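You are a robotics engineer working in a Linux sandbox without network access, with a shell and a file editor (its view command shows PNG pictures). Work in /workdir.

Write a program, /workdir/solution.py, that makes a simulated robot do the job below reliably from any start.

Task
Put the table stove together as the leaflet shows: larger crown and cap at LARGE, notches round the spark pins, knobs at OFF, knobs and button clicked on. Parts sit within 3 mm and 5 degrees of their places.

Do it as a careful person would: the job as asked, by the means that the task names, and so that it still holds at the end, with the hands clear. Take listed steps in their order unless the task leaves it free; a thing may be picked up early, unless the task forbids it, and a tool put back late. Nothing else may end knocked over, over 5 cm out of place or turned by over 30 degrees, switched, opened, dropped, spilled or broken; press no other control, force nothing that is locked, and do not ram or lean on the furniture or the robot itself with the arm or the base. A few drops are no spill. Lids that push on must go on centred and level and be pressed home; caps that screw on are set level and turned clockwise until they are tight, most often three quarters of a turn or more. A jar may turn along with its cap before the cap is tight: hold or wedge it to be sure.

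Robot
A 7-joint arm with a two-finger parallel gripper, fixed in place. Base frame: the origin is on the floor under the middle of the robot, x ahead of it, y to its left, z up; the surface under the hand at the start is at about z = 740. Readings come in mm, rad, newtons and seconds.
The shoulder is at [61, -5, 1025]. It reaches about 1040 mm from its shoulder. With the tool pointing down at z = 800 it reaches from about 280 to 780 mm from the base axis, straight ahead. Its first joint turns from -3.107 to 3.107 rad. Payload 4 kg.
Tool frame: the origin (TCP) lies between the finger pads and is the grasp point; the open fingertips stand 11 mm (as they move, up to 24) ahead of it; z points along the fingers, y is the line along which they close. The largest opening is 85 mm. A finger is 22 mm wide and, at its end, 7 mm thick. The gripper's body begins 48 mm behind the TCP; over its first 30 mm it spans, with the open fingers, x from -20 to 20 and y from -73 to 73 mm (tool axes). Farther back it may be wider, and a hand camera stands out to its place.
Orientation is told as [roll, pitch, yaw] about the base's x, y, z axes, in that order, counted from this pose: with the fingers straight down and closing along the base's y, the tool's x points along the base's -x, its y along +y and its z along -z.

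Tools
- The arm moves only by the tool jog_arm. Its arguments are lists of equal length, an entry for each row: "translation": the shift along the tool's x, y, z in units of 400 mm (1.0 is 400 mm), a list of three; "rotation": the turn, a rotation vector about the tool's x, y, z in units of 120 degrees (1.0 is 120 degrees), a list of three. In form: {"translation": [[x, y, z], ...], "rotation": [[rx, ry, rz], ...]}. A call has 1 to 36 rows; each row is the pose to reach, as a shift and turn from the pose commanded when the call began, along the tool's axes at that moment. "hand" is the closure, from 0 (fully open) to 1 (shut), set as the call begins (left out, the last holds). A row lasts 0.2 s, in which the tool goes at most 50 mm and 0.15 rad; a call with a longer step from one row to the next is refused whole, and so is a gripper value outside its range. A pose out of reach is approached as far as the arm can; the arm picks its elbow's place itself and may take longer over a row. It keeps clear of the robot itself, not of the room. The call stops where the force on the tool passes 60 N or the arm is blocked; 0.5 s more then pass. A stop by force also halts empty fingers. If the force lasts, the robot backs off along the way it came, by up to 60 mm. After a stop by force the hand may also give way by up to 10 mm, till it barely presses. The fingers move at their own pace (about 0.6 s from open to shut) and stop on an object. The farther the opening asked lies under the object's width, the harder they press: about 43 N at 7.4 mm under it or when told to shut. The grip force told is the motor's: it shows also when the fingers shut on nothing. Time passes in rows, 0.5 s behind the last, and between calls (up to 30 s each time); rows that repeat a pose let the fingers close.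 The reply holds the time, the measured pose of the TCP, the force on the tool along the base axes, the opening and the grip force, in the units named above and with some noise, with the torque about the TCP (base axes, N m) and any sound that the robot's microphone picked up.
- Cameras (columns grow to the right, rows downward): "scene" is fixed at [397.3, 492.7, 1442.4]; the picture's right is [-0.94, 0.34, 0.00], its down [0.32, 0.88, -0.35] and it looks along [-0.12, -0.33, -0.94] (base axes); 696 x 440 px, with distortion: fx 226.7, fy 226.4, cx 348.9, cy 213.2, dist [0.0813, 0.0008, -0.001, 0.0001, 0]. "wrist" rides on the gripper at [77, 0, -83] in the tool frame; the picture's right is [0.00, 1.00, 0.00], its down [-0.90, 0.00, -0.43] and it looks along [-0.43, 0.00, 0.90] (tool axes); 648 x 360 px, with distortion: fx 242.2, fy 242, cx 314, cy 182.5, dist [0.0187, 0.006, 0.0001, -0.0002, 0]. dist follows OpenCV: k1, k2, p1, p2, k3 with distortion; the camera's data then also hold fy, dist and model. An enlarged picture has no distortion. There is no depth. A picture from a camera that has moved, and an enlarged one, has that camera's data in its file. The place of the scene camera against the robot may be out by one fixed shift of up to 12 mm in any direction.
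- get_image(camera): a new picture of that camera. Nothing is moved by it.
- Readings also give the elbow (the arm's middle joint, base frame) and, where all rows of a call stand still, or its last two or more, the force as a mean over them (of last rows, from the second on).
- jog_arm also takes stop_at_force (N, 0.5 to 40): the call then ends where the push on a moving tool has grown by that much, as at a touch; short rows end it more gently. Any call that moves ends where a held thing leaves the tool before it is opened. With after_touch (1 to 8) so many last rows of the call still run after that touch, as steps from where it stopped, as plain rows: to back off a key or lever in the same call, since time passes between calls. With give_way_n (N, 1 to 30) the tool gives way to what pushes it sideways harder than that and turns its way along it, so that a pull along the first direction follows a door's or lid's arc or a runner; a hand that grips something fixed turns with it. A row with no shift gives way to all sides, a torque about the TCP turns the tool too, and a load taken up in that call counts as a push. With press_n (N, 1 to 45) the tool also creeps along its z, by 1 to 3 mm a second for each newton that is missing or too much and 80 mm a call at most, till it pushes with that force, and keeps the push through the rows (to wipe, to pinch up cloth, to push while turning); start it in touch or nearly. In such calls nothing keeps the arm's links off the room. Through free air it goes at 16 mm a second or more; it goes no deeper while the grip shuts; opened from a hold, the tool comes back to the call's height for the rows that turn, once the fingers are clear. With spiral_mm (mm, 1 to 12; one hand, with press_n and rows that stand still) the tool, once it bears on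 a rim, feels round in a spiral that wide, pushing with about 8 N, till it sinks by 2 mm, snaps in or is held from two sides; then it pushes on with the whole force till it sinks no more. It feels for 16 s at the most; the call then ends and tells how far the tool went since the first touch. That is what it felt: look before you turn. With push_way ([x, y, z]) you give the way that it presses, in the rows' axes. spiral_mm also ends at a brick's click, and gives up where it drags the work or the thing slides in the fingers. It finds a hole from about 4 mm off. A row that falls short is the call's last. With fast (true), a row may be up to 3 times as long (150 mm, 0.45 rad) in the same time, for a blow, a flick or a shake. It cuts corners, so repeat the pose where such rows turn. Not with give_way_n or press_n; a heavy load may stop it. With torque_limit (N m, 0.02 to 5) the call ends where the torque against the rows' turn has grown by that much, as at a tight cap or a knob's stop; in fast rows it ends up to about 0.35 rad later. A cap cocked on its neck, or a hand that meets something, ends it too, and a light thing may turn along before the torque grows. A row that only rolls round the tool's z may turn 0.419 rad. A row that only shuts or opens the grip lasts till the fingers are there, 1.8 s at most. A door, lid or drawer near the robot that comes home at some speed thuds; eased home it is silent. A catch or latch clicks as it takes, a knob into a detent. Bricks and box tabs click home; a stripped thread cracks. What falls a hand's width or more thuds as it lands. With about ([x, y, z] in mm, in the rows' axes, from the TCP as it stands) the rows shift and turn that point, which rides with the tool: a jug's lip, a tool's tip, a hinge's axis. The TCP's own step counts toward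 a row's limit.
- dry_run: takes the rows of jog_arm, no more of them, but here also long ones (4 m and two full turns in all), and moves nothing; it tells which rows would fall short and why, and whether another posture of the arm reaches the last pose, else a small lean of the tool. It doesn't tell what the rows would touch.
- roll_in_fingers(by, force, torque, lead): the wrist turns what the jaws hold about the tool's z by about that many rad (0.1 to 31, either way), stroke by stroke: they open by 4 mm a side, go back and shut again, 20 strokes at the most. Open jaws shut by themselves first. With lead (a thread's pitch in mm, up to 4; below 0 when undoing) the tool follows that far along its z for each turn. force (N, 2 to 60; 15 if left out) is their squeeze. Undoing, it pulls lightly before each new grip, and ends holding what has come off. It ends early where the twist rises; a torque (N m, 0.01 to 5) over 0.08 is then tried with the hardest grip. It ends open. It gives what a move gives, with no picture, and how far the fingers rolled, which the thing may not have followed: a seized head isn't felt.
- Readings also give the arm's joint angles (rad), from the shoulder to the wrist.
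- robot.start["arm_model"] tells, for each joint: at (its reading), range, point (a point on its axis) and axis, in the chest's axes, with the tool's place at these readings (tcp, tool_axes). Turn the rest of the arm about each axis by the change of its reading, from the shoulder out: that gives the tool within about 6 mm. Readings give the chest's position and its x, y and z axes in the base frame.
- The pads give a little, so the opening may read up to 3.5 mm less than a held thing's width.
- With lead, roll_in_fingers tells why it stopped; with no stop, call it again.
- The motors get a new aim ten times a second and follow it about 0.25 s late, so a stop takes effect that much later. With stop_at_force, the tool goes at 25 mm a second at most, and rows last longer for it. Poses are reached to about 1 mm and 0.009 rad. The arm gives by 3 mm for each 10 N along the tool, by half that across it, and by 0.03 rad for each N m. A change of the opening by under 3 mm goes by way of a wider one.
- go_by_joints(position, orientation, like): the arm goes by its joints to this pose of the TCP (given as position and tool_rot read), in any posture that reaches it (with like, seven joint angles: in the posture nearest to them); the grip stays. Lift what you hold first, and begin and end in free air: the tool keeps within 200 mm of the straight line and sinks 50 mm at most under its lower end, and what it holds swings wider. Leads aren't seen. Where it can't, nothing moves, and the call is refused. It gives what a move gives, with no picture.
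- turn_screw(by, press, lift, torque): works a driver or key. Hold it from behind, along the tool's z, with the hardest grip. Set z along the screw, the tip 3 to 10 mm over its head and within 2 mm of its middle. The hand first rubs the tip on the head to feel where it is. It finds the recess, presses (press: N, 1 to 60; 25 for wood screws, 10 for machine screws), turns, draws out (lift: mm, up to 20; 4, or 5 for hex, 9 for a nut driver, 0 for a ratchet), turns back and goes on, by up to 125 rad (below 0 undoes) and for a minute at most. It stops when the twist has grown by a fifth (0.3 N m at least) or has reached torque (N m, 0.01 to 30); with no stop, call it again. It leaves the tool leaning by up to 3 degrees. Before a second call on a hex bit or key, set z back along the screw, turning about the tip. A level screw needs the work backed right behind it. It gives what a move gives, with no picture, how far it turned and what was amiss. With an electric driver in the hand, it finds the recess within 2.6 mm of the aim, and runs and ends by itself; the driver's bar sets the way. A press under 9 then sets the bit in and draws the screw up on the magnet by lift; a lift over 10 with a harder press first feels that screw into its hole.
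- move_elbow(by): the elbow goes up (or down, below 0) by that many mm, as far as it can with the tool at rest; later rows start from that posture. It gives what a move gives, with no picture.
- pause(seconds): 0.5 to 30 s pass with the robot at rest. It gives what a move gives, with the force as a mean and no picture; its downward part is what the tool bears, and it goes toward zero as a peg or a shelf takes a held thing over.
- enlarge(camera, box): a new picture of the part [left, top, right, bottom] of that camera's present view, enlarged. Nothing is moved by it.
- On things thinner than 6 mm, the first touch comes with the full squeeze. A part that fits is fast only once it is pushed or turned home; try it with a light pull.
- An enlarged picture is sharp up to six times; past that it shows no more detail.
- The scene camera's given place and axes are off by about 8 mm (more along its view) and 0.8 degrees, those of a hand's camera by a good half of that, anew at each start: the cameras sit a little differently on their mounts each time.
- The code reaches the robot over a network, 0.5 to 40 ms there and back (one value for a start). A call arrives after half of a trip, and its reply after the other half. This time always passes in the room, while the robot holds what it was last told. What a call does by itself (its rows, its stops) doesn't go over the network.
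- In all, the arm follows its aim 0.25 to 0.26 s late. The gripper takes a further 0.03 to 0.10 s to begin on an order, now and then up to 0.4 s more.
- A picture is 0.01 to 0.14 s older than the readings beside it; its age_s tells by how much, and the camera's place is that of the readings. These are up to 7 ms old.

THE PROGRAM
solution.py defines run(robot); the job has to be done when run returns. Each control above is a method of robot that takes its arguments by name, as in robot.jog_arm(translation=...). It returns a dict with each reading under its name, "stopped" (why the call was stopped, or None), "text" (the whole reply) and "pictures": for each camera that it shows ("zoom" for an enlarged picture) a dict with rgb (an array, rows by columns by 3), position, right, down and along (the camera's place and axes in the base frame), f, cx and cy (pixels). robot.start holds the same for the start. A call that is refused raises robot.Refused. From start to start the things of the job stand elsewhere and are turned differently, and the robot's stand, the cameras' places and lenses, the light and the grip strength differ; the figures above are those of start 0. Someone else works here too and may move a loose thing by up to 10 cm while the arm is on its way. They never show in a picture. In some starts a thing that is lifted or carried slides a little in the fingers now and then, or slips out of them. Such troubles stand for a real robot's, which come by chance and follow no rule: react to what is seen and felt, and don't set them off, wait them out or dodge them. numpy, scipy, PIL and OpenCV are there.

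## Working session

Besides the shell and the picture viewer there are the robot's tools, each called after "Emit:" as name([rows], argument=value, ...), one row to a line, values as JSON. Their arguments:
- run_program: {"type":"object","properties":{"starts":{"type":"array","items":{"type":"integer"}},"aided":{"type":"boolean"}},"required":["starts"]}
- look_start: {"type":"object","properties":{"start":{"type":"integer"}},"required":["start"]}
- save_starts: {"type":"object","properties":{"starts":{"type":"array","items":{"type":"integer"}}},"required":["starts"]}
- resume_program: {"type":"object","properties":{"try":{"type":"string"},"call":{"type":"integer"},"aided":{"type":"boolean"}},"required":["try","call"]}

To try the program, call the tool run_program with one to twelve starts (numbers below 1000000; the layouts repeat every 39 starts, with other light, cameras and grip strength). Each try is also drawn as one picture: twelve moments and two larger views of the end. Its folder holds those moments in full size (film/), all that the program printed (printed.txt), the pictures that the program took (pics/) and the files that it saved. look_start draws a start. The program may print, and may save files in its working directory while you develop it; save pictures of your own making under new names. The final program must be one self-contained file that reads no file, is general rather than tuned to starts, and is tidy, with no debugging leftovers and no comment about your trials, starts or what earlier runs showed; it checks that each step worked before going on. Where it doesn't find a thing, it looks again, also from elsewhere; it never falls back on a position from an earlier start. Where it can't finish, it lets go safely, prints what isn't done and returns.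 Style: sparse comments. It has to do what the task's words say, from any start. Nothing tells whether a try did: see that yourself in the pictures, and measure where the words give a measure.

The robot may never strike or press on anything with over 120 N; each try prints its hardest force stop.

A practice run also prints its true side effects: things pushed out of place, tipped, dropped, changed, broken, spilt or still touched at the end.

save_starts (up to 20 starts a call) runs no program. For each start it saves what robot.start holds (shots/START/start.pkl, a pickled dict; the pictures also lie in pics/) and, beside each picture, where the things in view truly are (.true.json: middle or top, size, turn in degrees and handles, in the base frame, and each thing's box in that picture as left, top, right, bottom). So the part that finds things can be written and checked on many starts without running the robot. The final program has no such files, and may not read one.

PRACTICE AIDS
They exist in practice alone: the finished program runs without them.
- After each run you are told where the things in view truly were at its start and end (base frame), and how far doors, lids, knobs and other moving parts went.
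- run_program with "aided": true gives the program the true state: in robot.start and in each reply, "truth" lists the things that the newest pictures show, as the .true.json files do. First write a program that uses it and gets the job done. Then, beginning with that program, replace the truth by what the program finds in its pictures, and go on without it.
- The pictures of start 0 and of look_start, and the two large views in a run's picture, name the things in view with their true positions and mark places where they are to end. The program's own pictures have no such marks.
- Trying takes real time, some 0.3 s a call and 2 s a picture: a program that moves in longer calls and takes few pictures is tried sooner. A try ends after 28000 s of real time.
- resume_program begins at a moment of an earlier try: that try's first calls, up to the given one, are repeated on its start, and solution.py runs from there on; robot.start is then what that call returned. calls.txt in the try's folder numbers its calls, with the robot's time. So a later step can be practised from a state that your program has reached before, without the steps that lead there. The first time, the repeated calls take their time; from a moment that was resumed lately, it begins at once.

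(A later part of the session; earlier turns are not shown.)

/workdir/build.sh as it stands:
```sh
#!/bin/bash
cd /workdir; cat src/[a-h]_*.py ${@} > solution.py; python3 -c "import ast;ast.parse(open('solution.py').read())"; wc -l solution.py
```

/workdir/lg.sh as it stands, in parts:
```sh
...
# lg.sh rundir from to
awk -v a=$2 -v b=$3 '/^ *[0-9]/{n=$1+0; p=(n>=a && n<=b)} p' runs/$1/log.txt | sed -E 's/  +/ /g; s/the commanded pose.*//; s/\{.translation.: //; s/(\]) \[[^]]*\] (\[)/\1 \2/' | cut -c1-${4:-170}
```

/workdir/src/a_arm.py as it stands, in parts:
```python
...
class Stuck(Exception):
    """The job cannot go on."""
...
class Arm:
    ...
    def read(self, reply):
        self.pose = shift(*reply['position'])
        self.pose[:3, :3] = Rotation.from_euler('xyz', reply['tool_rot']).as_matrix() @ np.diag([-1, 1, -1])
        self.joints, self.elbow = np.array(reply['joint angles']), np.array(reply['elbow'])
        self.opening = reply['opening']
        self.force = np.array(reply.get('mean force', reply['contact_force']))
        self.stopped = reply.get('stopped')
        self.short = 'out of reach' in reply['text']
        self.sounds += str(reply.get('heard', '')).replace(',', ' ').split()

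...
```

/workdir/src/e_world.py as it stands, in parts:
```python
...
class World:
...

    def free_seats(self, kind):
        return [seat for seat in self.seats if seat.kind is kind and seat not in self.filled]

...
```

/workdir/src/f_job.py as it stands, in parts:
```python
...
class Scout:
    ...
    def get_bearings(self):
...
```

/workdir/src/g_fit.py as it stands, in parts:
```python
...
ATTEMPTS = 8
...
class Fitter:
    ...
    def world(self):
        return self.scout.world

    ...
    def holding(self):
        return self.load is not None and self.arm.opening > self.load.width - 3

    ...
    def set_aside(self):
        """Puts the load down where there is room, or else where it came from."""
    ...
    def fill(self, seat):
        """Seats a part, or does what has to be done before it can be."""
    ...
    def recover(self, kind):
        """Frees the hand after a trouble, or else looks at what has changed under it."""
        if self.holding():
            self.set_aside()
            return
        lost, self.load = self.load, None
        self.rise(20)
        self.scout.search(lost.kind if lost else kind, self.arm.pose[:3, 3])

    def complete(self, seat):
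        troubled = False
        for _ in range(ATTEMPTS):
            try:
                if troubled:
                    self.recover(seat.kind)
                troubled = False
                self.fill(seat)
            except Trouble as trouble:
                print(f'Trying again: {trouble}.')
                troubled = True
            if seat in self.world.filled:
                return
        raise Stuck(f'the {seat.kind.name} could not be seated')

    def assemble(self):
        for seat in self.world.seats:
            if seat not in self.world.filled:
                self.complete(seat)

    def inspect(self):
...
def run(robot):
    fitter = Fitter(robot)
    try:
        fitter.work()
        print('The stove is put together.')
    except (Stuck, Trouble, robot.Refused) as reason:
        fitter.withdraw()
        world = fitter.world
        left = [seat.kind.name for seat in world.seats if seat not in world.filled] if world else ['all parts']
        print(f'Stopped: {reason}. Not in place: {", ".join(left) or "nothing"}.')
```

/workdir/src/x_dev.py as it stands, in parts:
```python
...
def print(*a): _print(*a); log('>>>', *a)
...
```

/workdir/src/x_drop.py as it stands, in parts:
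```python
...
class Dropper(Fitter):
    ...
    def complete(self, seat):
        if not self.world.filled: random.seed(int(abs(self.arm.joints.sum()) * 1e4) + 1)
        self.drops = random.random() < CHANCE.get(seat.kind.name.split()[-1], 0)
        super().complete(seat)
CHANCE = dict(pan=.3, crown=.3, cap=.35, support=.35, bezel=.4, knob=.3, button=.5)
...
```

```bash
cd /workdir; f() { sed -E 's/  +/ /g; s/the commanded pose.*//; s/\{.translation.: //; s/(\]) \[[^]]*\] (\[)/\1 \2/' | cut -c1-190; }; grep -B75 "does not go home" runs/025_start50/log.txt | f | awk '!/check_load</ || !s[$1]++'
```

```text
 188 jog 14} [ 464.7 -115.8 886.6] [ 0.6 0.1 -4.8] 48.0 37.4 
189 check_load<g pan support score 0.89 sight 0.72 swell 0.2 [ 0.1 -0. -0. -0.1 -0. -0.1] [ 461.7 -176.5 834.4] lean 0.2 TRUE d=[-0.3 0.6 -0.6] yaw 0 tilt 0
slide pan support [ 0. -0. 0. -0. -0. 0.] 48.0
 190 jog 2} [ 466.1 -116.4 881.7] [-0.1 -1. -6.2] 48.0 37.1 
 191 jog 10, 'stop_at_force': 6} [ 466.2 -116.2 852.2] [ 0.5 -0.4 -4.8] 48.0 37.3 
down pan support [ 0.2 0.6 0. -0.1 -0.1 -0.4] False [ 0.5 -0.4 -4.8]
home pan support True [ 0.2 0.6 0. -0.1 -0.1 -0.4] []
 192 jog 4, 'hand': 0.2941176470588235} [ 466.1 -116.3 852.3] [-0.1 0. 0. ] 60.7 0.1 
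 193 jog 4} [ 465.6 -115.9 898.4] [ 1. -0.1 -0.9] 60.7 0.0 
194 is_seated<g pan support score 0.79 sight 0.86 swell 0.1 [-1. 0.1 0. -0. -0. -0.1] [ 463.1 -177.2 794.7] lean 0.0 TRUE d=[ 0.1 0.8 -0.3] yaw 0 tilt 0
seated pan support
 195 jog 11} [351.7 184.8 872.9] [-0.1 0.8 0.8] 60.7 0.1 
196 recognise<examine knob bezel score 0.84 sight 1.00 swell 0.0 [-0. 0.2 0.4 2.7 0.5 -0. ] [404.9 221.3 752.2] lean 4.9 TRUE d=[-0. 1.1 1.6] yaw 0 tilt 0
 197 jog 4, 'hand': 0.38235294117647056} [351.7 184.7 872. ] [ 0.3 -0.1 0.1] 52.3 0.1 
 198 jog 11} [405. 219.1 827.4] [-0.3 -0.4 -0.3] 52.3 0.0 
199 measure<approach knob bezel score 0.90 sight 1.00 swell 0.0 [-0.3 0.2 -1.4 -4.2 -0.9 -0. ] [404.6 221.6 750.8] lean 0.7 TRUE d=[-0.4 1.6 0.2] yaw -0 tilt 0
199 measure<approach knob bezel score 0.95 sight 1.00 swell 0.0 [-0. 0. -0. -0. -0. 0.] [404.6 221.6 750.8] lean 0.7 TRUE d=[-0.4 1.6 0.2] yaw -0 tilt 0
199 measure<approach knob bezel score 0.92 sight 1.00 swell 0.0 [-0. -0.2 -0.4 0. -0. 0. ] [404.6 221.4 750.4] lean 0.0 TRUE d=[-0.4 1.4 -0.2] yaw -0 tilt 0
 200 jog 2} [404.4 220.9 819.1] [ 0.5 -0.4 -0.4] 52.3 0.0 
 201 jog 10, 'stop_at_force': 4} [405. 221.4 772.2] [ 0.3 -0.4 0.7] 52.3 0.0 
 202 jog 4, 'hand': 1.0} [404.9 221.4 772.4] [0.1 0.4 0.3] 40.9 37.6 
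203 pick<fill knob bezel score 0.62 sight 0.80 swell 0.0 [ 0.6 1. 0.1 -1.8 -0. 0. ] [404.6 222.9 750.4] lean 1.9 TRUE d=[-0.4 3. -0.2] yaw 0 tilt 0
203 pick<fill knob bezel score 0.63 sight 0.80 swell 0.0 [-0. 0.1 0.8 -1.3 0. -0. ] [404.6 223. 751.2] lean 3.2 TRUE d=[-0.4 3.1 0.5] yaw 0 tilt 0
203 pick<fill knob bezel score 0.65 sight 0.80 swell 0.0 [ 0.3 0.1 1. -1.8 -1.6 -0. ] [404.9 223. 751.4] lean 4.0 TRUE d=[-0.2 3.1 0.8] yaw -0 tilt 0
203 pick<fill knob bezel score 0.64 sight 0.80 swell 0.0 [-0. -0.1 0.3 -1. -0. 0. ] [404.6 222.8 750.7] lean 2.9 TRUE d=[-0.4 2.9 0.1] yaw 0 tilt 0
 204 jog 2} [405.1 223.2 803.1] [-0.5 -0.2 0.4] 40.9 37.4 
 205 jog 9} [349.7 46.8 852.3] [-0.7 0.1 1. ] 40.9 37.5 
206 check_load<g knob bezel score 0.67 sight 0.80 swell 0.0 [-0. -1.1 0.7 3.4 0. 0. ] [349.5 47.5 831.8] lean 1.9 TRUE d=[-0.5 1.5 1.2] yaw -0 tilt 2
slide knob bezel [-0.1 -1.1 1.5 2.1 0. -0. ] 40.9
 207 jog 2} [350.1 48.6 847.4] [0.3 0.3 0.4] 40.9 38.3 
 208 jog 11, 'stop_at_force': 6} [345.2 47.8 821.4] [-0.1 0.6 0.6] 40.9 37.9 stopped in row 10: the force on the tool changed by as much 
down knob bezel [-1.5 0. 5.4 -0.2 -0.4 0.3] True [-0.1 0.6 0.6]
209 check_load<g knob bezel score 0.78 sight 0.80 swell 0.0 [-0. -0.5 -0.4 0.7 -0. -0. ] [345.1 47.5 800.8] lean 0.6 TRUE d=[0.1 1.4 0.2] yaw 0 tilt 0
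slide knob bezel [ 0. -0. 0. 0. 0. 0.] 40.9
 210 jog 4, 'press_n': 12, 'spiral_mm': 3} [345.4 49.4 818.9] [-0.1 -1.2 0.5] 40.9 38.0 stopped in row 4: it sank and bears again, or is held from t the tool went since the first touch: [0.1
 211 jog 2} [346.5 49.8 820. ] [ 0.6 -0.2 0.3] 40.9 37.5 
home knob bezel False [ 1.2 1.6 4. -0.8 -3.5 0.5] []
 212 jog 3} [347.1 51.1 850.2] [-1.3 0.7 -1.4] 40.9 37.4 
 213 jog 2} [346.6 48.1 850.5] [-0.4 0.3 -0.6] 40.9 37.6 
214 check_load<g knob bezel score 0.80 sight 0.80 swell 0.0 [-0. -0.5 -0.4 0.7 0. 0. ] [346.4 48. 829.7] lean 0.7 TRUE d=[-0.6 1. 0.1] yaw -0 tilt 0
slide knob bezel [ 0. -0. 0. 0. 0. 0.] 40.9
 215 jog 2} [345.8 48.1 846.4] [ 0.7 -0.4 0.4] 40.9 37.5 
 216 jog 11, 'stop_at_force': 6} [345.6 47.1 821.1] [-0.7 0.8 1.3] 40.9 37.7 stopped in row 11: the force on the tool changed by as much 
down knob bezel [-1.3 -0.7 5.1 0. -0.1 -0. ] True [-0.7 0.8 1.3]
217 check_load<g knob bezel score 0.79 sight 0.80 swell 0.0 [-0. -0.5 -0.4 0.6 0. 0. ] [345.5 46.8 800.2] lean 0.6 TRUE d=[-0.5 0.8 0.6] yaw -0 tilt 0
slide knob bezel [ 0. -0. 0. 0. 0. 0.] 40.9
 218 jog 4, 'press_n': 12, 'spiral_mm': 3} [345.9 48. 818.5] [ 0.8 0.9 -0.6] 40.9 37.8 stopped in row 4: it sank and bears again, or is held from t the tool went since the first touch: [0.1,
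 219 jog 2} [346.2 48.3 820.9] [ 0.3 0.3 -0.6] 40.9 37.9 
home knob bezel False [ 0.4 0.6 4.9 0.4 -2.8 0.2] []
 220 jog 2} [345.8 47.2 851.4] [-0.3 -0.2 0.1] 40.9 38.0 
 221 jog 2} [346.3 48. 850. ] [-0.3 0.3 0.5] 40.9 37.2 
222 check_load<g knob bezel score 0.81 sight 0.80 swell 0.0 [-0. -0.6 -0.5 0.8 0. 0. ] [346.4 47.5 829.1] lean 0.9 TRUE d=[-0.6 1.5 0.5] yaw 0 tilt 0
slide knob bezel [ 0. -0. 0. 0. 0. 0.] 40.9
 223 jog 2} [346.7 47.1 845.7] [-0.4 0.2 0.8] 40.9 37.6 
 224 jog 11, 'stop_at_force': 6} [346.4 48.1 821.8] [-0.8 0.2 0.4] 40.9 37.5 stopped in row 10: the force on the tool changed by as much 
down knob bezel [-0.4 0.2 5.8 0. 0.1 0.2] True [-0.8 0.2 0.4]
225 check_load<g knob bezel score 0.74 sight 0.80 swell 0.0 [-0. -0.5 -0.5 0.7 -0. -0. ] [346.1 47.8 801. ] lean 0.8 TRUE d=[-0.9 0.7 0.4] yaw 0 tilt 0
slide knob bezel [ 0. -0. 0. 0. 0. 0.] 40.9
 226 jog 4, 'press_n': 12, 'spiral_mm': 3} [346.1 50. 818.7] [ 0.4 -2.7 1.5] 40.9 38.1 stopped in row 4: it sank and bears again, or is held from t the tool went since the first touch: [-0.8
 227 jog 2} [344.7 50.6 822.1] [1. 0. 0.7] 40.9 37.4 
home knob bezel False [-0.7 2.4 6.1 -1.5 -3. 0.9] []
>>> Trying again: the knob bezel does not go home.
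```

```bash
cd /workdir; sed -i "s/self.force = np.array(reply.get('mean force', reply\['contact_force'\]))/self.force = np.array(reply['contact_force'])/" src/a_arm.py; grep -n "self.force =" src/a_arm.py; ./build.sh src/x_dev.py
```

```text
219:        self.force = np.array(reply['contact_force'])
1697 solution.py
```

Emit:
run_program(starts=[67,68,69,70,71,72,73,74,75,76,77,79], aided=true)

```text
start 67: the program ran to its end; ended at 406 s after 289 calls; force stops 0; side effects: none; picture: runs/026_start67/film.png
truly, at the start (base frame, mm): table stove middle [452.0, 75.0, 780.0], turned -91.0 degrees; drip pan middle [361.0, 550.0, 751.0], turned -90.0 degrees; large notched crown middle [689.0, 370.0, 750.0], turned 11.0 degrees; large flame cap middle [499.0, 406.0, 750.0], turned -163.0 degrees; square pan support middle [532.0, 569.0, 766.0], turned 11.0 degrees; knob bezel middle [405.0, 370.0, 753.0], turned -90.0 degrees; drip pan middle [361.0, -390.0, 751.0], turned -90.0 degrees; small notched crown middle [667.0, -201.0, 750.0], turned -157.0 degrees; small flame cap middle [528.0, -199.0, 750.0], turned -175.0 degrees; square pan support middle [541.0, -367.0, 767.0], turned -90.0 degrees; knob bezel middle [405.0, -210.0, 753.0], turned -90.0 degrees; pointer knob middle [357.0, 449.0, 756.0], turned -27.0 degrees; pointer knob middle [314.0, -185.0, 756.0], turned 113.0 degrees; spark button middle [367.0, -303.0, 751.0], turned -145.0 degrees; small burner tray middle [465.0, -315.0, 745.0], turned -90.0 degrees
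truly, at the end (base frame, mm): table stove middle [452.0, 75.0, 780.0], turned -91.0 degrees; drip pan middle [473.0, 185.0, 802.0], turned -92.0 degrees; large notched crown middle [474.0, 184.0, 813.0], turned 179.0 degrees; large flame cap middle [473.0, 184.0, 825.0], turned -145.0 degrees; square pan support middle [473.0, 185.0, 818.0], turned -1.0 degrees; knob bezel middle [347.0, 187.0, 797.0], turned -61.0 degrees; drip pan middle [470.0, -34.0, 802.0], turned -60.0 degrees; small notched crown middle [471.0, -36.0, 813.0], turned 180.0 degrees; small flame cap middle [471.0, -37.0, 825.0], turned -176.0 degrees; square pan support middle [471.0, -34.0, 818.0], turned -91.0 degrees; knob bezel middle [343.0, -33.0, 797.0], turned -100.0 degrees; pointer knob middle [347.0, 187.0, 813.0], turned -90.0 degrees; pointer knob middle [343.0, -33.0, 813.0], turned -91.0 degrees; spark button middle [345.0, 77.0, 805.0], turned -123.0 degrees; stove leaflet middle [772.0, 81.0, 873.0], turned -86.0 degrees
The stove is put together.

start 68: the program ran to its end; ended at 412 s after 294 calls; force stops 0; side effects: none; picture: runs/026_start68/film.png
truly, at the start (base frame, mm): table stove middle [375.0, 354.0, 780.0], turned -46.0 degrees; drip pan middle [-28.0, 609.0, 751.0], turned -45.0 degrees; large notched crown middle [253.0, 645.0, 754.0], turned -170.0 degrees; large flame cap middle [188.0, 580.0, 750.0], turned -45.0 degrees; square pan support middle [116.0, 720.0, 767.0], turned -45.0 degrees; knob bezel middle [131.0, 513.0, 753.0], turned -45.0 degrees; drip pan middle [637.0, -56.0, 751.0], turned -45.0 degrees; small notched crown middle [673.0, 225.0, 754.0], turned -100.0 degrees; small flame cap middle [608.0,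 160.0, 750.0], turned -45.0 degrees; square pan support middle [774.0, 65.0, 766.0], turned -51.0 degrees; knob bezel middle [541.0, 103.0, 753.0], turned -45.0 degrees; pointer knob middle [64.0, 386.0, 752.0], turned 115.0 degrees; pointer knob middle [450.0, 0.0, 752.0], turned 27.0 degrees; spark button middle [529.0, -16.0, 751.0], turned 106.0 degrees
truly, at the end (base frame, mm): table stove middle [375.0, 354.0, 780.0], turned -46.0 degrees; drip pan middle [312.0, 448.0, 802.0], turned -13.0 degrees; large notched crown middle [314.0, 447.0, 813.0], turned -135.0 degrees; large flame cap middle [315.0, 447.0, 825.0], turned 18.0 degrees; square pan support middle [314.0, 448.0, 818.0], turned -46.0 degrees; knob bezel middle [221.0, 359.0, 797.0], turned 19.0 degrees; drip pan middle [467.0, 289.0, 802.0], turned 18.0 degrees; small notched crown middle [466.0, 289.0, 813.0], turned -136.0 degrees; small flame cap middle [465.0, 290.0, 825.0], turned -11.0 degrees; square pan support middle [465.0, 289.0, 818.0], turned -46.0 degrees; knob bezel middle [374.0, 201.0, 797.0], turned -11.0 degrees; pointer knob middle [222.0, 359.0, 813.0], turned -46.0 degrees; pointer knob middle [375.0, 201.0, 813.0], turned -46.0 degrees; spark button middle [298.0, 280.0, 805.0], turned 158.0 degrees
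The stove is put together.

start 69: the program ran to its end; ended at 448 s after 305 calls; force stops 0; side effects: none; picture: runs/026_start69/film.png
truly, at the start (base frame, mm): table stove middle [445.0, 36.0, 780.0], turned -88.0 degrees; drip pan middle [298.0, 515.0, 751.0], turned -104.0 degrees; large notched crown middle [535.0, 327.0, 754.0], turned 145.0 degrees; large flame cap middle [443.0, 327.0, 750.0], turned -90.0 degrees; square pan support middle [491.0, 477.0, 767.0], turned -90.0 degrees; knob bezel middle [355.0, 320.0, 753.0], turned -90.0 degrees; drip pan middle [311.0, -440.0, 751.0], turned -90.0 degrees; small notched crown middle [574.0, -242.0, 754.0], turned 133.0 degrees; small flame cap middle [443.0, -267.0, 750.0], turned -90.0 degrees; square pan support middle [491.0, -417.0, 767.0], turned -90.0 degrees; knob bezel middle [355.0, -260.0, 753.0], turned -90.0 degrees; pointer knob middle [217.0, 388.0, 752.0], turned -177.0 degrees; pointer knob middle [232.0, -193.0, 752.0], turned 72.0 degrees; spark button middle [285.0, -321.0, 751.0], turned 178.0 degrees; stove leaflet middle [724.0, 29.0, 873.0], turned -91.0 degrees
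truly, at the end (base frame, mm): table stove middle [445.0, 36.0, 780.0], turned -88.0 degrees; drip pan middle [461.0, 147.0, 802.0], turned -111.0 degrees; large notched crown middle [462.0, 147.0, 813.0], turned -178.0 degrees; large flame cap middle [462.0, 148.0, 825.0], turned -68.0 degrees; square pan support middle [461.0, 147.0, 818.0], turned -88.0 degrees; knob bezel middle [342.0, -78.0, 797.0], turned -109.0 degrees; drip pan middle [469.0, -73.0, 802.0], turned -71.0 degrees; small notched crown middle [469.0, -74.0, 813.0], turned -178.0 degrees; small flame cap middle [469.0, -74.0, 825.0], turned -99.0 degrees; square pan support middle [470.0, -73.0, 818.0], turned -88.0 degrees; knob bezel middle [335.0, 143.0, 797.0], turned -59.0 degrees; pointer knob middle [335.0, 142.0, 813.0], turned -88.0 degrees; pointer knob middle [342.0, -78.0, 813.0], turned -89.0 degrees; spark button middle [338.0, 32.0, 805.0], turned -180.0 degrees; stove leaflet middle [724.0, 29.0, 873.0], turned -91.0 degrees
The stove is put together.

start 70: the program ran to its end; ended at 420 s after 301 calls; force stops 0; side effects: none; picture: runs/026_start70/film.png
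truly, at the start (base frame, mm): table stove middle [375.0, 417.0, 780.0], turned -45.0 degrees; drip pan middle [3.0, 656.0, 751.0], turned 31.0 degrees; large notched crown middle [264.0, 684.0, 754.0], turned 136.0 degrees; large flame cap middle [188.0, 651.0, 750.0], turned -45.0 degrees; square pan support middle [116.0, 791.0, 767.0], turned -45.0 degrees; knob bezel middle [131.0, 583.0, 753.0], turned -45.0 degrees; drip pan middle [637.0, 15.0, 751.0], turned -45.0 degrees; small notched crown middle [711.0, 374.0, 750.0], turned 87.0 degrees; small flame cap middle [672.0, 258.0, 750.0], turned -21.0 degrees; square pan support middle [804.0, 125.0, 766.0], turned 130.0 degrees; knob bezel middle [541.0, 173.0, 753.0], turned -45.0 degrees; pointer knob middle [11.0, 509.0, 752.0], turned -52.0 degrees; pointer knob middle [511.0, 71.0, 756.0], turned -57.0 degrees; spark button middle [595.0, 131.0, 751.0], turned 140.0 degrees
truly, at the end (base frame, mm): table stove middle [375.0, 417.0, 780.0], turned -45.0 degrees; drip pan middle [311.0, 509.0, 802.0], turned 76.0 degrees; large notched crown middle [311.0, 509.0, 813.0], turned -135.0 degrees; large flame cap middle [312.0, 509.0, 825.0], turned 22.0 degrees; square pan support middle [311.0, 509.0, 818.0], turned -45.0 degrees; knob bezel middle [222.0, 420.0, 797.0], turned 21.0 degrees; drip pan middle [466.0, 354.0, 802.0], turned 19.0 degrees; small notched crown middle [466.0, 354.0, 813.0], turned -135.0 degrees; small flame cap middle [466.0, 354.0, 825.0], turned 22.0 degrees; square pan support middle [466.0, 354.0, 818.0], turned 135.0 degrees; knob bezel middle [377.0, 264.0, 797.0], turned -11.0 degrees; pointer knob middle [221.0, 419.0, 813.0], turned -45.0 degrees; pointer knob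 middle [377.0, 264.0, 813.0], turned -45.0 degrees; spark button middle [299.0, 342.0, 805.0], turned -165.0 degrees; stove leaflet middle [573.0, 624.0, 873.0], turned -51.0 degrees
The stove is put together.

start 71: the program ran to its end; ended at 466 s after 328 calls; force stops 0; side effects: none; picture: runs/026_start71/film.png
truly, at the start (base frame, mm): table stove middle [560.0, 130.0, 780.0], turned -90.0 degrees; drip pan middle [476.0, 583.0, 751.0], turned -92.0 degrees; large notched crown middle [672.0, 429.0, 754.0], turned 86.0 degrees; large flame cap middle [593.0, 427.0, 750.0], turned -90.0 degrees; square pan support middle [641.0, 577.0, 767.0], turned -90.0 degrees; knob bezel middle [505.0, 420.0, 753.0], turned -90.0 degrees; drip pan middle [461.0, -340.0, 751.0], turned -90.0 degrees; small notched crown middle [782.0, -209.0, 750.0], turned -4.0 degrees; small flame cap middle [593.0, -167.0, 750.0], turned -90.0 degrees; square pan support middle [630.0, -359.0, 766.0], turned -91.0 degrees; knob bezel middle [505.0, -160.0, 753.0], turned -90.0 degrees; pointer knob middle [373.0, 263.0, 752.0], turned -42.0 degrees; pointer knob middle [420.0, -135.0, 756.0], turned 80.0 degrees; spark button middle [450.0, -206.0, 751.0], turned -3.0 degrees; small burner tray middle [565.0, -265.0, 745.0], turned -90.0 degrees
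truly, at the end (base frame, mm): table stove middle [560.0, 130.0, 780.0], turned -90.0 degrees; drip pan middle [580.0, 240.0, 802.0], turned -53.0 degrees; large notched crown middle [580.0, 241.0, 813.0], turned -180.0 degrees; large flame cap middle [581.0, 241.0, 825.0], turned -70.0 degrees; square pan support middle [580.0, 240.0, 818.0], turned -90.0 degrees; knob bezel middle [453.0, 21.0, 797.0], turned -89.0 degrees; drip pan middle [580.0, 20.0, 802.0], turned -58.0 degrees; small notched crown middle [581.0, 21.0, 813.0], turned 180.0 degrees; small flame cap middle [581.0, 21.0, 825.0], turned -90.0 degrees; square pan support middle [580.0, 21.0, 818.0], turned -90.0 degrees; knob bezel middle [453.0, 240.0, 797.0], turned -60.0 degrees; pointer knob middle [453.0, 240.0, 813.0], turned -90.0 degrees; pointer knob middle [453.0, 20.0, 813.0], turned -90.0 degrees; spark button middle [453.0, 130.0, 805.0], turned 18.0 degrees
The stove is put together.

start 72: the program ran to its end; ended at 419 s after 299 calls; force stops 0; side effects: none; picture: runs/026_start72/film.png
truly, at the start (base frame, mm): table stove middle [339.0, 382.0, 780.0], turned -45.0 degrees; drip pan middle [-19.0, 607.0, 751.0], turned -90.0 degrees; large notched crown middle [237.0, 705.0, 754.0], turned -139.0 degrees; large flame cap middle [153.0, 613.0, 750.0], turned -48.0 degrees; square pan support middle [88.0, 757.0, 767.0], turned -48.0 degrees; knob bezel middle [92.0, 549.0, 753.0], turned -48.0 degrees; drip pan middle [602.0, -21.0, 751.0], turned -45.0 degrees; small notched crown middle [688.0, 325.0, 750.0], turned 165.0 degrees; small flame cap middle [588.0, 193.0, 750.0], turned 24.0 degrees; square pan support middle [713.0, 123.0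, 767.0], turned -45.0 degrees; knob bezel middle [506.0, 138.0, 753.0], turned -45.0 degrees; pointer knob middle [74.0, 388.0, 752.0], turned 179.0 degrees; pointer knob middle [447.0, 115.0, 756.0], turned 103.0 degrees; spark button middle [499.0, 64.0, 751.0], turned 133.0 degrees; small burner tray middle [622.0, 106.0, 745.0], turned -45.0 degrees
truly, at the end (base frame, mm): table stove middle [339.0, 382.0, 780.0], turned -45.0 degrees; drip pan middle [277.0, 474.0, 802.0], turned -6.0 degrees; large notched crown middle [276.0, 474.0, 813.0], turned -135.0 degrees; large flame cap middle [276.0, 474.0, 825.0], turned 19.0 degrees; square pan support middle [276.0, 474.0, 818.0], turned -45.0 degrees; knob bezel middle [186.0, 385.0, 797.0], turned 27.0 degrees; drip pan middle [431.0, 317.0, 802.0], turned 20.0 degrees; small notched crown middle [432.0, 318.0, 813.0], turned -135.0 degrees; small flame cap middle [432.0, 317.0, 825.0], turned 70.0 degrees; square pan support middle [431.0, 317.0, 818.0], turned -45.0 degrees; knob bezel middle [342.0, 228.0, 797.0], turned -10.0 degrees; pointer knob middle [186.0, 384.0, 813.0], turned -45.0 degrees; pointer knob middle [342.0, 228.0, 813.0], turned -46.0 degrees; spark button middle [264.0, 306.0, 805.0], turned -169.0 degrees; stove leaflet middle [544.0, 583.0, 873.0], turned -42.0 degrees
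The stove is put together.

start 73: the program ran to its end; ended at 455 s after 311 calls; force stops 0; side effects: none; picture: runs/026_start73/film.png
truly, at the start (base frame, mm): table stove middle [460.0, -20.0, 780.0], turned -90.0 degrees; drip pan middle [353.0, 467.0, 751.0], turned 150.0 degrees; large notched crown middle [693.0, 243.0, 750.0], turned 32.0 degrees; large flame cap middle [586.0, 258.0, 750.0], turned 121.0 degrees; square pan support middle [541.0, 427.0, 767.0], turned -90.0 degrees; knob bezel middle [405.0, 270.0, 753.0], turned -90.0 degrees; drip pan middle [371.0, -487.0, 751.0], turned -91.0 degrees; small notched crown middle [592.0, -289.0, 754.0], turned -31.0 degrees; small flame cap middle [506.0, -316.0, 750.0], turned -91.0 degrees; square pan support middle [546.0, -558.0, 766.0], turned 17.0 degrees; knob bezel middle [418.0, -308.0, 753.0], turned -91.0 degrees; pointer knob middle [420.0, 330.0, 756.0], turned 2.0 degrees; pointer knob middle [270.0, -320.0, 752.0], turned 141.0 degrees; spark button middle [274.0, -479.0, 747.0], turned -6.0 degrees; stove leaflet middle [738.0, -30.0, 873.0], turned -89.0 degrees
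truly, at the end (base frame, mm): table stove middle [460.0, -20.0, 780.0], turned -90.0 degrees; drip pan middle [480.0, 89.0, 802.0], turned 132.0 degrees; large notched crown middle [480.0, 89.0, 813.0], turned -180.0 degrees; large flame cap middle [480.0, 89.0, 825.0], turned 131.0 degrees; square pan support middle [480.0, 90.0, 818.0], turned -90.0 degrees; knob bezel middle [353.0, 89.0, 797.0], turned -70.0 degrees; drip pan middle [480.0, -131.0, 802.0], turned -82.0 degrees; small notched crown middle [480.0, -130.0, 813.0], turned 180.0 degrees; small flame cap middle [480.0, -129.0, 825.0], turned -113.0 degrees; square pan support middle [481.0, -130.0, 818.0], turned 0.0 degrees; knob bezel middle [353.0, -130.0, 797.0], turned -111.0 degrees; pointer knob middle [353.0, 90.0, 813.0], turned -90.0 degrees; pointer knob middle [353.0, -130.0, 813.0], turned -90.0 degrees; spark button middle [353.0, -20.0, 805.0], turned -3.0 degrees; stove leaflet middle [738.0, -30.0, 873.0], turned -89.0 degrees
The stove is put together.

start 74: the program ran to its end; ended at 425 s after 298 calls; force stops 0; side effects: none; picture: runs/026_start74/film.png
truly, at the start (base frame, mm): table stove middle [293.0, 411.0, 780.0], turned -46.0 degrees; drip pan middle [-77.0, 658.0, 751.0], turned 43.0 degrees; large notched crown middle [211.0, 726.0, 754.0], turned 44.0 degrees; large flame cap middle [134.0, 673.0, 750.0], turned 116.0 degrees; square pan support middle [45.0, 791.0, 767.0], turned -45.0 degrees; knob bezel middle [60.0, 583.0, 753.0], turned -45.0 degrees; drip pan middle [549.0, 23.0, 751.0], turned 11.0 degrees; small notched crown middle [588.0, 322.0, 754.0], turned 16.0 degrees; small flame cap middle [537.0, 231.0, 750.0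], turned -45.0 degrees; square pan support middle [677.0, 158.0, 767.0], turned -45.0 degrees; knob bezel middle [470.0, 173.0, 753.0], turned -45.0 degrees; pointer knob middle [-23.0, 470.0, 752.0], turned -55.0 degrees; pointer knob middle [394.0, 130.0, 756.0], turned -141.0 degrees; spark button middle [382.0, 52.0, 747.0], turned -156.0 degrees; small burner tray middle [587.0, 141.0, 745.0], turned -45.0 degrees; stove leaflet middle [554.0, 627.0, 873.0], turned -40.0 degrees
truly, at the end (base frame, mm): table stove middle [293.0, 411.0, 780.0], turned -46.0 degrees; drip pan middle [230.0, 505.0, 802.0], turned 87.0 degrees; large notched crown middle [230.0, 505.0, 813.0], turned -135.0 degrees; large flame cap middle [230.0, 505.0, 825.0], turned -168.0 degrees; square pan support middle [230.0, 504.0, 818.0], turned -46.0 degrees; knob bezel middle [139.0, 415.0, 797.0], turned 30.0 degrees; drip pan middle [384.0, 348.0, 802.0], turned 85.0 degrees; small notched crown middle [383.0, 347.0, 813.0], turned -136.0 degrees; small flame cap middle [383.0, 348.0, 825.0], turned 1.0 degrees; square pan support middle [383.0, 347.0, 818.0], turned -46.0 degrees; knob bezel middle [293.0, 258.0, 797.0], turned -3.0 degrees; pointer knob middle [139.0, 415.0, 813.0], turned -46.0 degrees; pointer knob middle [293.0, 258.0, 813.0], turned -46.0 degrees; spark button middle [216.0, 337.0, 805.0], turned -91.0 degrees
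The stove is put together.

start 75: the program ran to its end; ended at 416 s after 294 calls; force stops 0; side effects: none; picture: runs/026_start75/film.png
truly, at the start (base frame, mm): table stove middle [315.0, 440.0, 780.0], turned -45.0 degrees; drip pan middle [-63.0, 715.0, 751.0], turned -45.0 degrees; large notched crown middle [235.0, 780.0, 754.0], turned -31.0 degrees; large flame cap middle [153.0, 686.0, 750.0], turned -45.0 degrees; square pan support middle [81.0, 826.0, 767.0], turned -45.0 degrees; knob bezel middle [95.0, 619.0, 753.0], turned -45.0 degrees; drip pan middle [593.0, 53.0, 751.0], turned -46.0 degrees; small notched crown middle [659.0, 442.0, 750.0], turned -125.0 degrees; small flame cap middle [581.0, 264.0, 750.0], turned 68.0 degrees; square pan support middle [706.0, 195.0, 767.0], turned -46.0 degrees; knob bezel middle [499.0, 212.0, 753.0], turned -46.0 degrees; pointer knob middle [-24.0, 532.0, 752.0], turned 104.0 degrees; pointer knob middle [447.0, 146.0, 756.0], turned 45.0 degrees; spark button middle [555.0, 188.0, 751.0], turned -143.0 degrees; small burner tray middle [615.0, 179.0, 745.0], turned -46.0 degrees
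truly, at the end (base frame, mm): table stove middle [315.0, 440.0, 780.0], turned -45.0 degrees; drip pan middle [251.0, 532.0, 802.0], turned 49.0 degrees; large notched crown middle [252.0, 532.0, 813.0], turned -135.0 degrees; large flame cap middle [252.0, 534.0, 825.0], turned 28.0 degrees; square pan support middle [252.0, 532.0, 818.0], turned -45.0 degrees; knob bezel middle [162.0, 443.0, 797.0], turned 31.0 degrees; drip pan middle [407.0, 376.0, 802.0], turned 27.0 degrees; small notched crown middle [406.0, 375.0, 813.0], turned -135.0 degrees; small flame cap middle [406.0, 375.0, 825.0], turned 111.0 degrees; square pan support middle [407.0, 376.0, 818.0], turned -45.0 degrees; knob bezel middle [317.0, 286.0, 797.0], turned -2.0 degrees; pointer knob middle [161.0, 442.0, 813.0], turned -46.0 degrees; pointer knob middle [316.0, 286.0, 813.0], turned -45.0 degrees; spark button middle [239.0, 364.0, 805.0], turned -80.0 degrees
The stove is put together.

start 76: the program ran to its end; ended at 407 s after 299 calls; force stops 0; side effects: none; picture: runs/026_start76/film.png
truly, at the start (base frame, mm): table stove middle [415.0, 30.0, 780.0], turned -89.0 degrees; drip pan middle [289.0, 513.0, 751.0], turned -14.0 degrees; large notched crown middle [530.0, 319.0, 754.0], turned 160.0 degrees; large flame cap middle [425.0, 328.0, 750.0], turned -89.0 degrees; square pan support middle [485.0, 542.0, 766.0], turned 82.0 degrees; knob bezel middle [338.0, 319.0, 753.0], turned -89.0 degrees; drip pan middle [311.0, -440.0, 751.0], turned -90.0 degrees; small notched crown middle [631.0, -255.0, 750.0], turned 151.0 degrees; small flame cap middle [443.0, -267.0, 750.0], turned -90.0 degrees; square pan support middle [498.0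, -476.0, 766.0], turned -83.0 degrees; knob bezel middle [355.0, -260.0, 753.0], turned -90.0 degrees; pointer knob middle [226.0, 131.0, 752.0], turned -4.0 degrees; pointer knob middle [277.0, -277.0, 756.0], turned -142.0 degrees; spark button middle [339.0, -342.0, 751.0], turned -60.0 degrees; small burner tray middle [415.0, -365.0, 745.0], turned -90.0 degrees
truly, at the end (base frame, mm): table stove middle [415.0, 30.0, 780.0], turned -89.0 degrees; drip pan middle [432.0, 141.0, 802.0], turned -35.0 degrees; large notched crown middle [432.0, 141.0, 813.0], turned -179.0 degrees; large flame cap middle [432.0, 141.0, 825.0], turned -68.0 degrees; square pan support middle [433.0, 141.0, 818.0], turned 1.0 degrees; knob bezel middle [305.0, 138.0, 797.0], turned -58.0 degrees; drip pan middle [437.0, -79.0, 802.0], turned -70.0 degrees; small notched crown middle [437.0, -79.0, 813.0], turned -179.0 degrees; small flame cap middle [438.0, -78.0, 825.0], turned -98.0 degrees; square pan support middle [438.0, -79.0, 818.0], turned -89.0 degrees; knob bezel middle [310.0, -82.0, 797.0], turned -109.0 degrees; pointer knob middle [306.0, 138.0, 813.0], turned -89.0 degrees; pointer knob middle [311.0, -82.0, 813.0], turned -89.0 degrees; spark button middle [308.0, 28.0, 805.0], turned -46.0 degrees; stove leaflet middle [763.0, 25.0, 873.0], turned -80.0 degrees
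The stove is put together.

start 77: the program ran to its end; ended at 400 s after 294 calls; force stops 0; side effects: none; picture: runs/026_start77/film.png
truly, at the start (base frame, mm): table stove middle [443.0, -24.0, 780.0], turned -90.0 degrees; drip pan middle [361.0, 374.0, 751.0], turned -164.0 degrees; large notched crown middle [585.0, 277.0, 754.0], turned 145.0 degrees; large flame cap middle [493.0, 277.0, 750.0], turned -90.0 degrees; square pan support middle [541.0, 427.0, 767.0], turned -90.0 degrees; knob bezel middle [405.0, 270.0, 753.0], turned -90.0 degrees; drip pan middle [361.0, -490.0, 751.0], turned -90.0 degrees; small notched crown middle [600.0, -301.0, 754.0], turned -71.0 degrees; small flame cap middle [493.0, -317.0, 750.0], turned -90.0 degrees; square pan support middle [541.0, -467.0, 767.0], turned -90.0 degrees; knob bezel middle [405.0, -310.0, 753.0], turned -90.0 degrees; pointer knob middle [267.0, 88.0, 752.0], turned -8.0 degrees; pointer knob middle [337.0, -310.0, 756.0], turned -60.0 degrees; spark button middle [347.0, -359.0, 751.0], turned -135.0 degrees; small burner tray middle [465.0, -415.0, 745.0], turned -90.0 degrees
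truly, at the end (base frame, mm): table stove middle [443.0, -24.0, 780.0], turned -90.0 degrees; drip pan middle [462.0, 87.0, 802.0], turned 175.0 degrees; large notched crown middle [462.0, 86.0, 813.0], turned -180.0 degrees; large flame cap middle [462.0, 85.0, 825.0], turned -78.0 degrees; square pan support middle [462.0, 87.0, 818.0], turned -180.0 degrees; knob bezel middle [336.0, 86.0, 797.0], turned -70.0 degrees; drip pan middle [462.0, -133.0, 802.0], turned -80.0 degrees; small notched crown middle [463.0, -133.0, 813.0], turned -180.0 degrees; small flame cap middle [463.0, -133.0, 825.0], turned -110.0 degrees; square pan support middle [463.0, -133.0, 818.0], turned -90.0 degrees; knob bezel middle [337.0, -134.0, 797.0], turned -120.0 degrees; pointer knob middle [336.0, 86.0, 813.0], turned -90.0 degrees; pointer knob middle [336.0, -134.0, 813.0], turned -90.0 degrees; spark button middle [336.0, -24.0, 805.0], turned -148.0 degrees; stove leaflet middle [804.0, 1.0, 873.0], turned -80.0 degrees
The stove is put together.

start 79: the program ran to its end; ended at 428 s after 301 calls; force stops 0; side effects: none; picture: runs/026_start79/film.png
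truly, at the start (base frame, mm): table stove middle [478.0, 81.0, 780.0], turned -90.0 degrees; drip pan middle [361.0, 550.0, 751.0], turned -90.0 degrees; large notched crown middle [620.0, 362.0, 754.0], turned -165.0 degrees; large flame cap middle [493.0, 377.0, 750.0], turned -90.0 degrees; square pan support middle [541.0, 527.0, 767.0], turned -90.0 degrees; knob bezel middle [405.0, 370.0, 753.0], turned -90.0 degrees; drip pan middle [349.0, -394.0, 751.0], turned -150.0 degrees; small notched crown middle [668.0, -224.0, 750.0], turned 8.0 degrees; small flame cap middle [490.0, -194.0, 750.0], turned 142.0 degrees; square pan support middle [553.0, -443.0, 766.0], turned -178.0 degrees; knob bezel middle [405.0, -210.0, 753.0], turned -90.0 degrees; pointer knob middle [333.0, 415.0, 756.0], turned 65.0 degrees; pointer knob middle [324.0, -207.0, 756.0], turned 19.0 degrees; spark button middle [311.0, -278.0, 751.0], turned -164.0 degrees; small burner tray middle [465.0, -315.0, 745.0], turned -90.0 degrees; stove leaflet middle [736.0, 99.0, 873.0], turned -89.0 degrees
truly, at the end (base frame, mm): table stove middle [478.0, 81.0, 780.0], turned -90.0 degrees; drip pan middle [498.0, 191.0, 802.0], turned -89.0 degrees; large notched crown middle [498.0, 191.0, 813.0], turned 180.0 degrees; large flame cap middle [499.0, 191.0, 825.0], turned -71.0 degrees; square pan support middle [498.0, 191.0, 818.0], turned -90.0 degrees; knob bezel middle [371.0, 190.0, 797.0], turned -60.0 degrees; drip pan middle [498.0, -30.0, 802.0], turned -116.0 degrees; small notched crown middle [499.0, -29.0, 813.0], turned -180.0 degrees; small flame cap middle [499.0, -29.0, 825.0], turned 142.0 degrees; square pan support middle [499.0, -29.0, 818.0], turned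 -180.0 degrees; knob bezel middle [372.0, -29.0, 797.0], turned -100.0 degrees; pointer knob middle [370.0, 191.0, 813.0], turned -90.0 degrees; pointer knob middle [371.0, -29.0, 813.0], turned -89.0 degrees; spark button middle [371.0, 81.0, 805.0], turned -152.0 degrees; stove leaflet middle [736.0, 99.0, 873.0], turned -89.0 degrees
The stove is put together.
```

```bash
cd /workdir; python3 - <<'E'
def sub(f,a,b,n=1):
    s=open(f).read(); assert s.count(a)>=1,(f,a); assert n!=1 or s.count(a)==1,(f,a,s.count(a)); open(f,'w').write(s.replace(a,b))
A,D,W,J,G=('src/'+x for x in('a_arm.py','d_parts.py','e_world.py','f_job.py','g_fit.py'))
sub(G,'''        """Frees the hand after a trouble, or else looks at what has changed under it."""
        if self.holding():
            self.set_aside()
            return
''','''        """Frees the hand after a trouble, or else looks at what has changed under it."""
        if self.holding():
            self.set_aside()
            if not self.world.filled:
                self.scout.get_bearings()       # the bare stove may have been moved
            return
''')
sub(G,'''    def complete(self, seat):
        troubled = False
        for _ in range(ATTEMPTS):
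            try:
                if troubled:
                    self.recover(seat.kind)
                troubled = False
                self.fill(seat)
            except Trouble as trouble:
                print(f'Trying again: {trouble}.')
                troubled = True
            if seat in self.world.filled:
                return
        raise Stuck(f'the {seat.kind.name} could not be seated')

    def assemble(self):
        for seat in self.world.seats:
            if seat not in self.world.filled:
                self.complete(seat)
''','''    def fill_next(self):
        """Keeps at it till one more seat is filled."""
        done, troubled = len(self.world.filled), False
        kind = self.world.free_seats()[0].kind
        for _ in range(ATTEMPTS):
            try:
                if troubled:
                    self.recover(kind)
                troubled = False
                self.fill(self.world.free_seats()[0])
            except Trouble as trouble:
                print(f'Trying again: {trouble}.')
                troubled = True
            if len(self.world.filled) > done:
                return
        raise Stuck(f'the {kind.name} could not be seated')

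    def assemble(self):
        while self.world.free_seats():
            self.fill_next()
''')
sub(G,'''        world = fitter.world
        left = [seat.kind.name for seat in world.seats if seat not in world.filled] if world else ['all parts']
''','''        left = [seat.kind.name for seat in fitter.world.free_seats()] if fitter.world else ['all parts']
''')
sub(W,'''    def free_seats(self, kind):
        return [seat for seat in self.seats if seat.kind is kind and seat not in self.filled]''','''    def free_seats(self, kind=None):
        return [seat for seat in self.seats if kind in (None, seat.kind) and seat not in self.filled]''')
sub('src/x_drop.py','''    def complete(self, seat):
''','''    def fill_next(self):
        seat = self.world.free_seats()[0]
''')
sub('src/x_drop.py','super().complete(seat)','super().fill_next()')
E
./build.sh src/x_dev.py src/x_drop.py
```

```text
1736 solution.py
```

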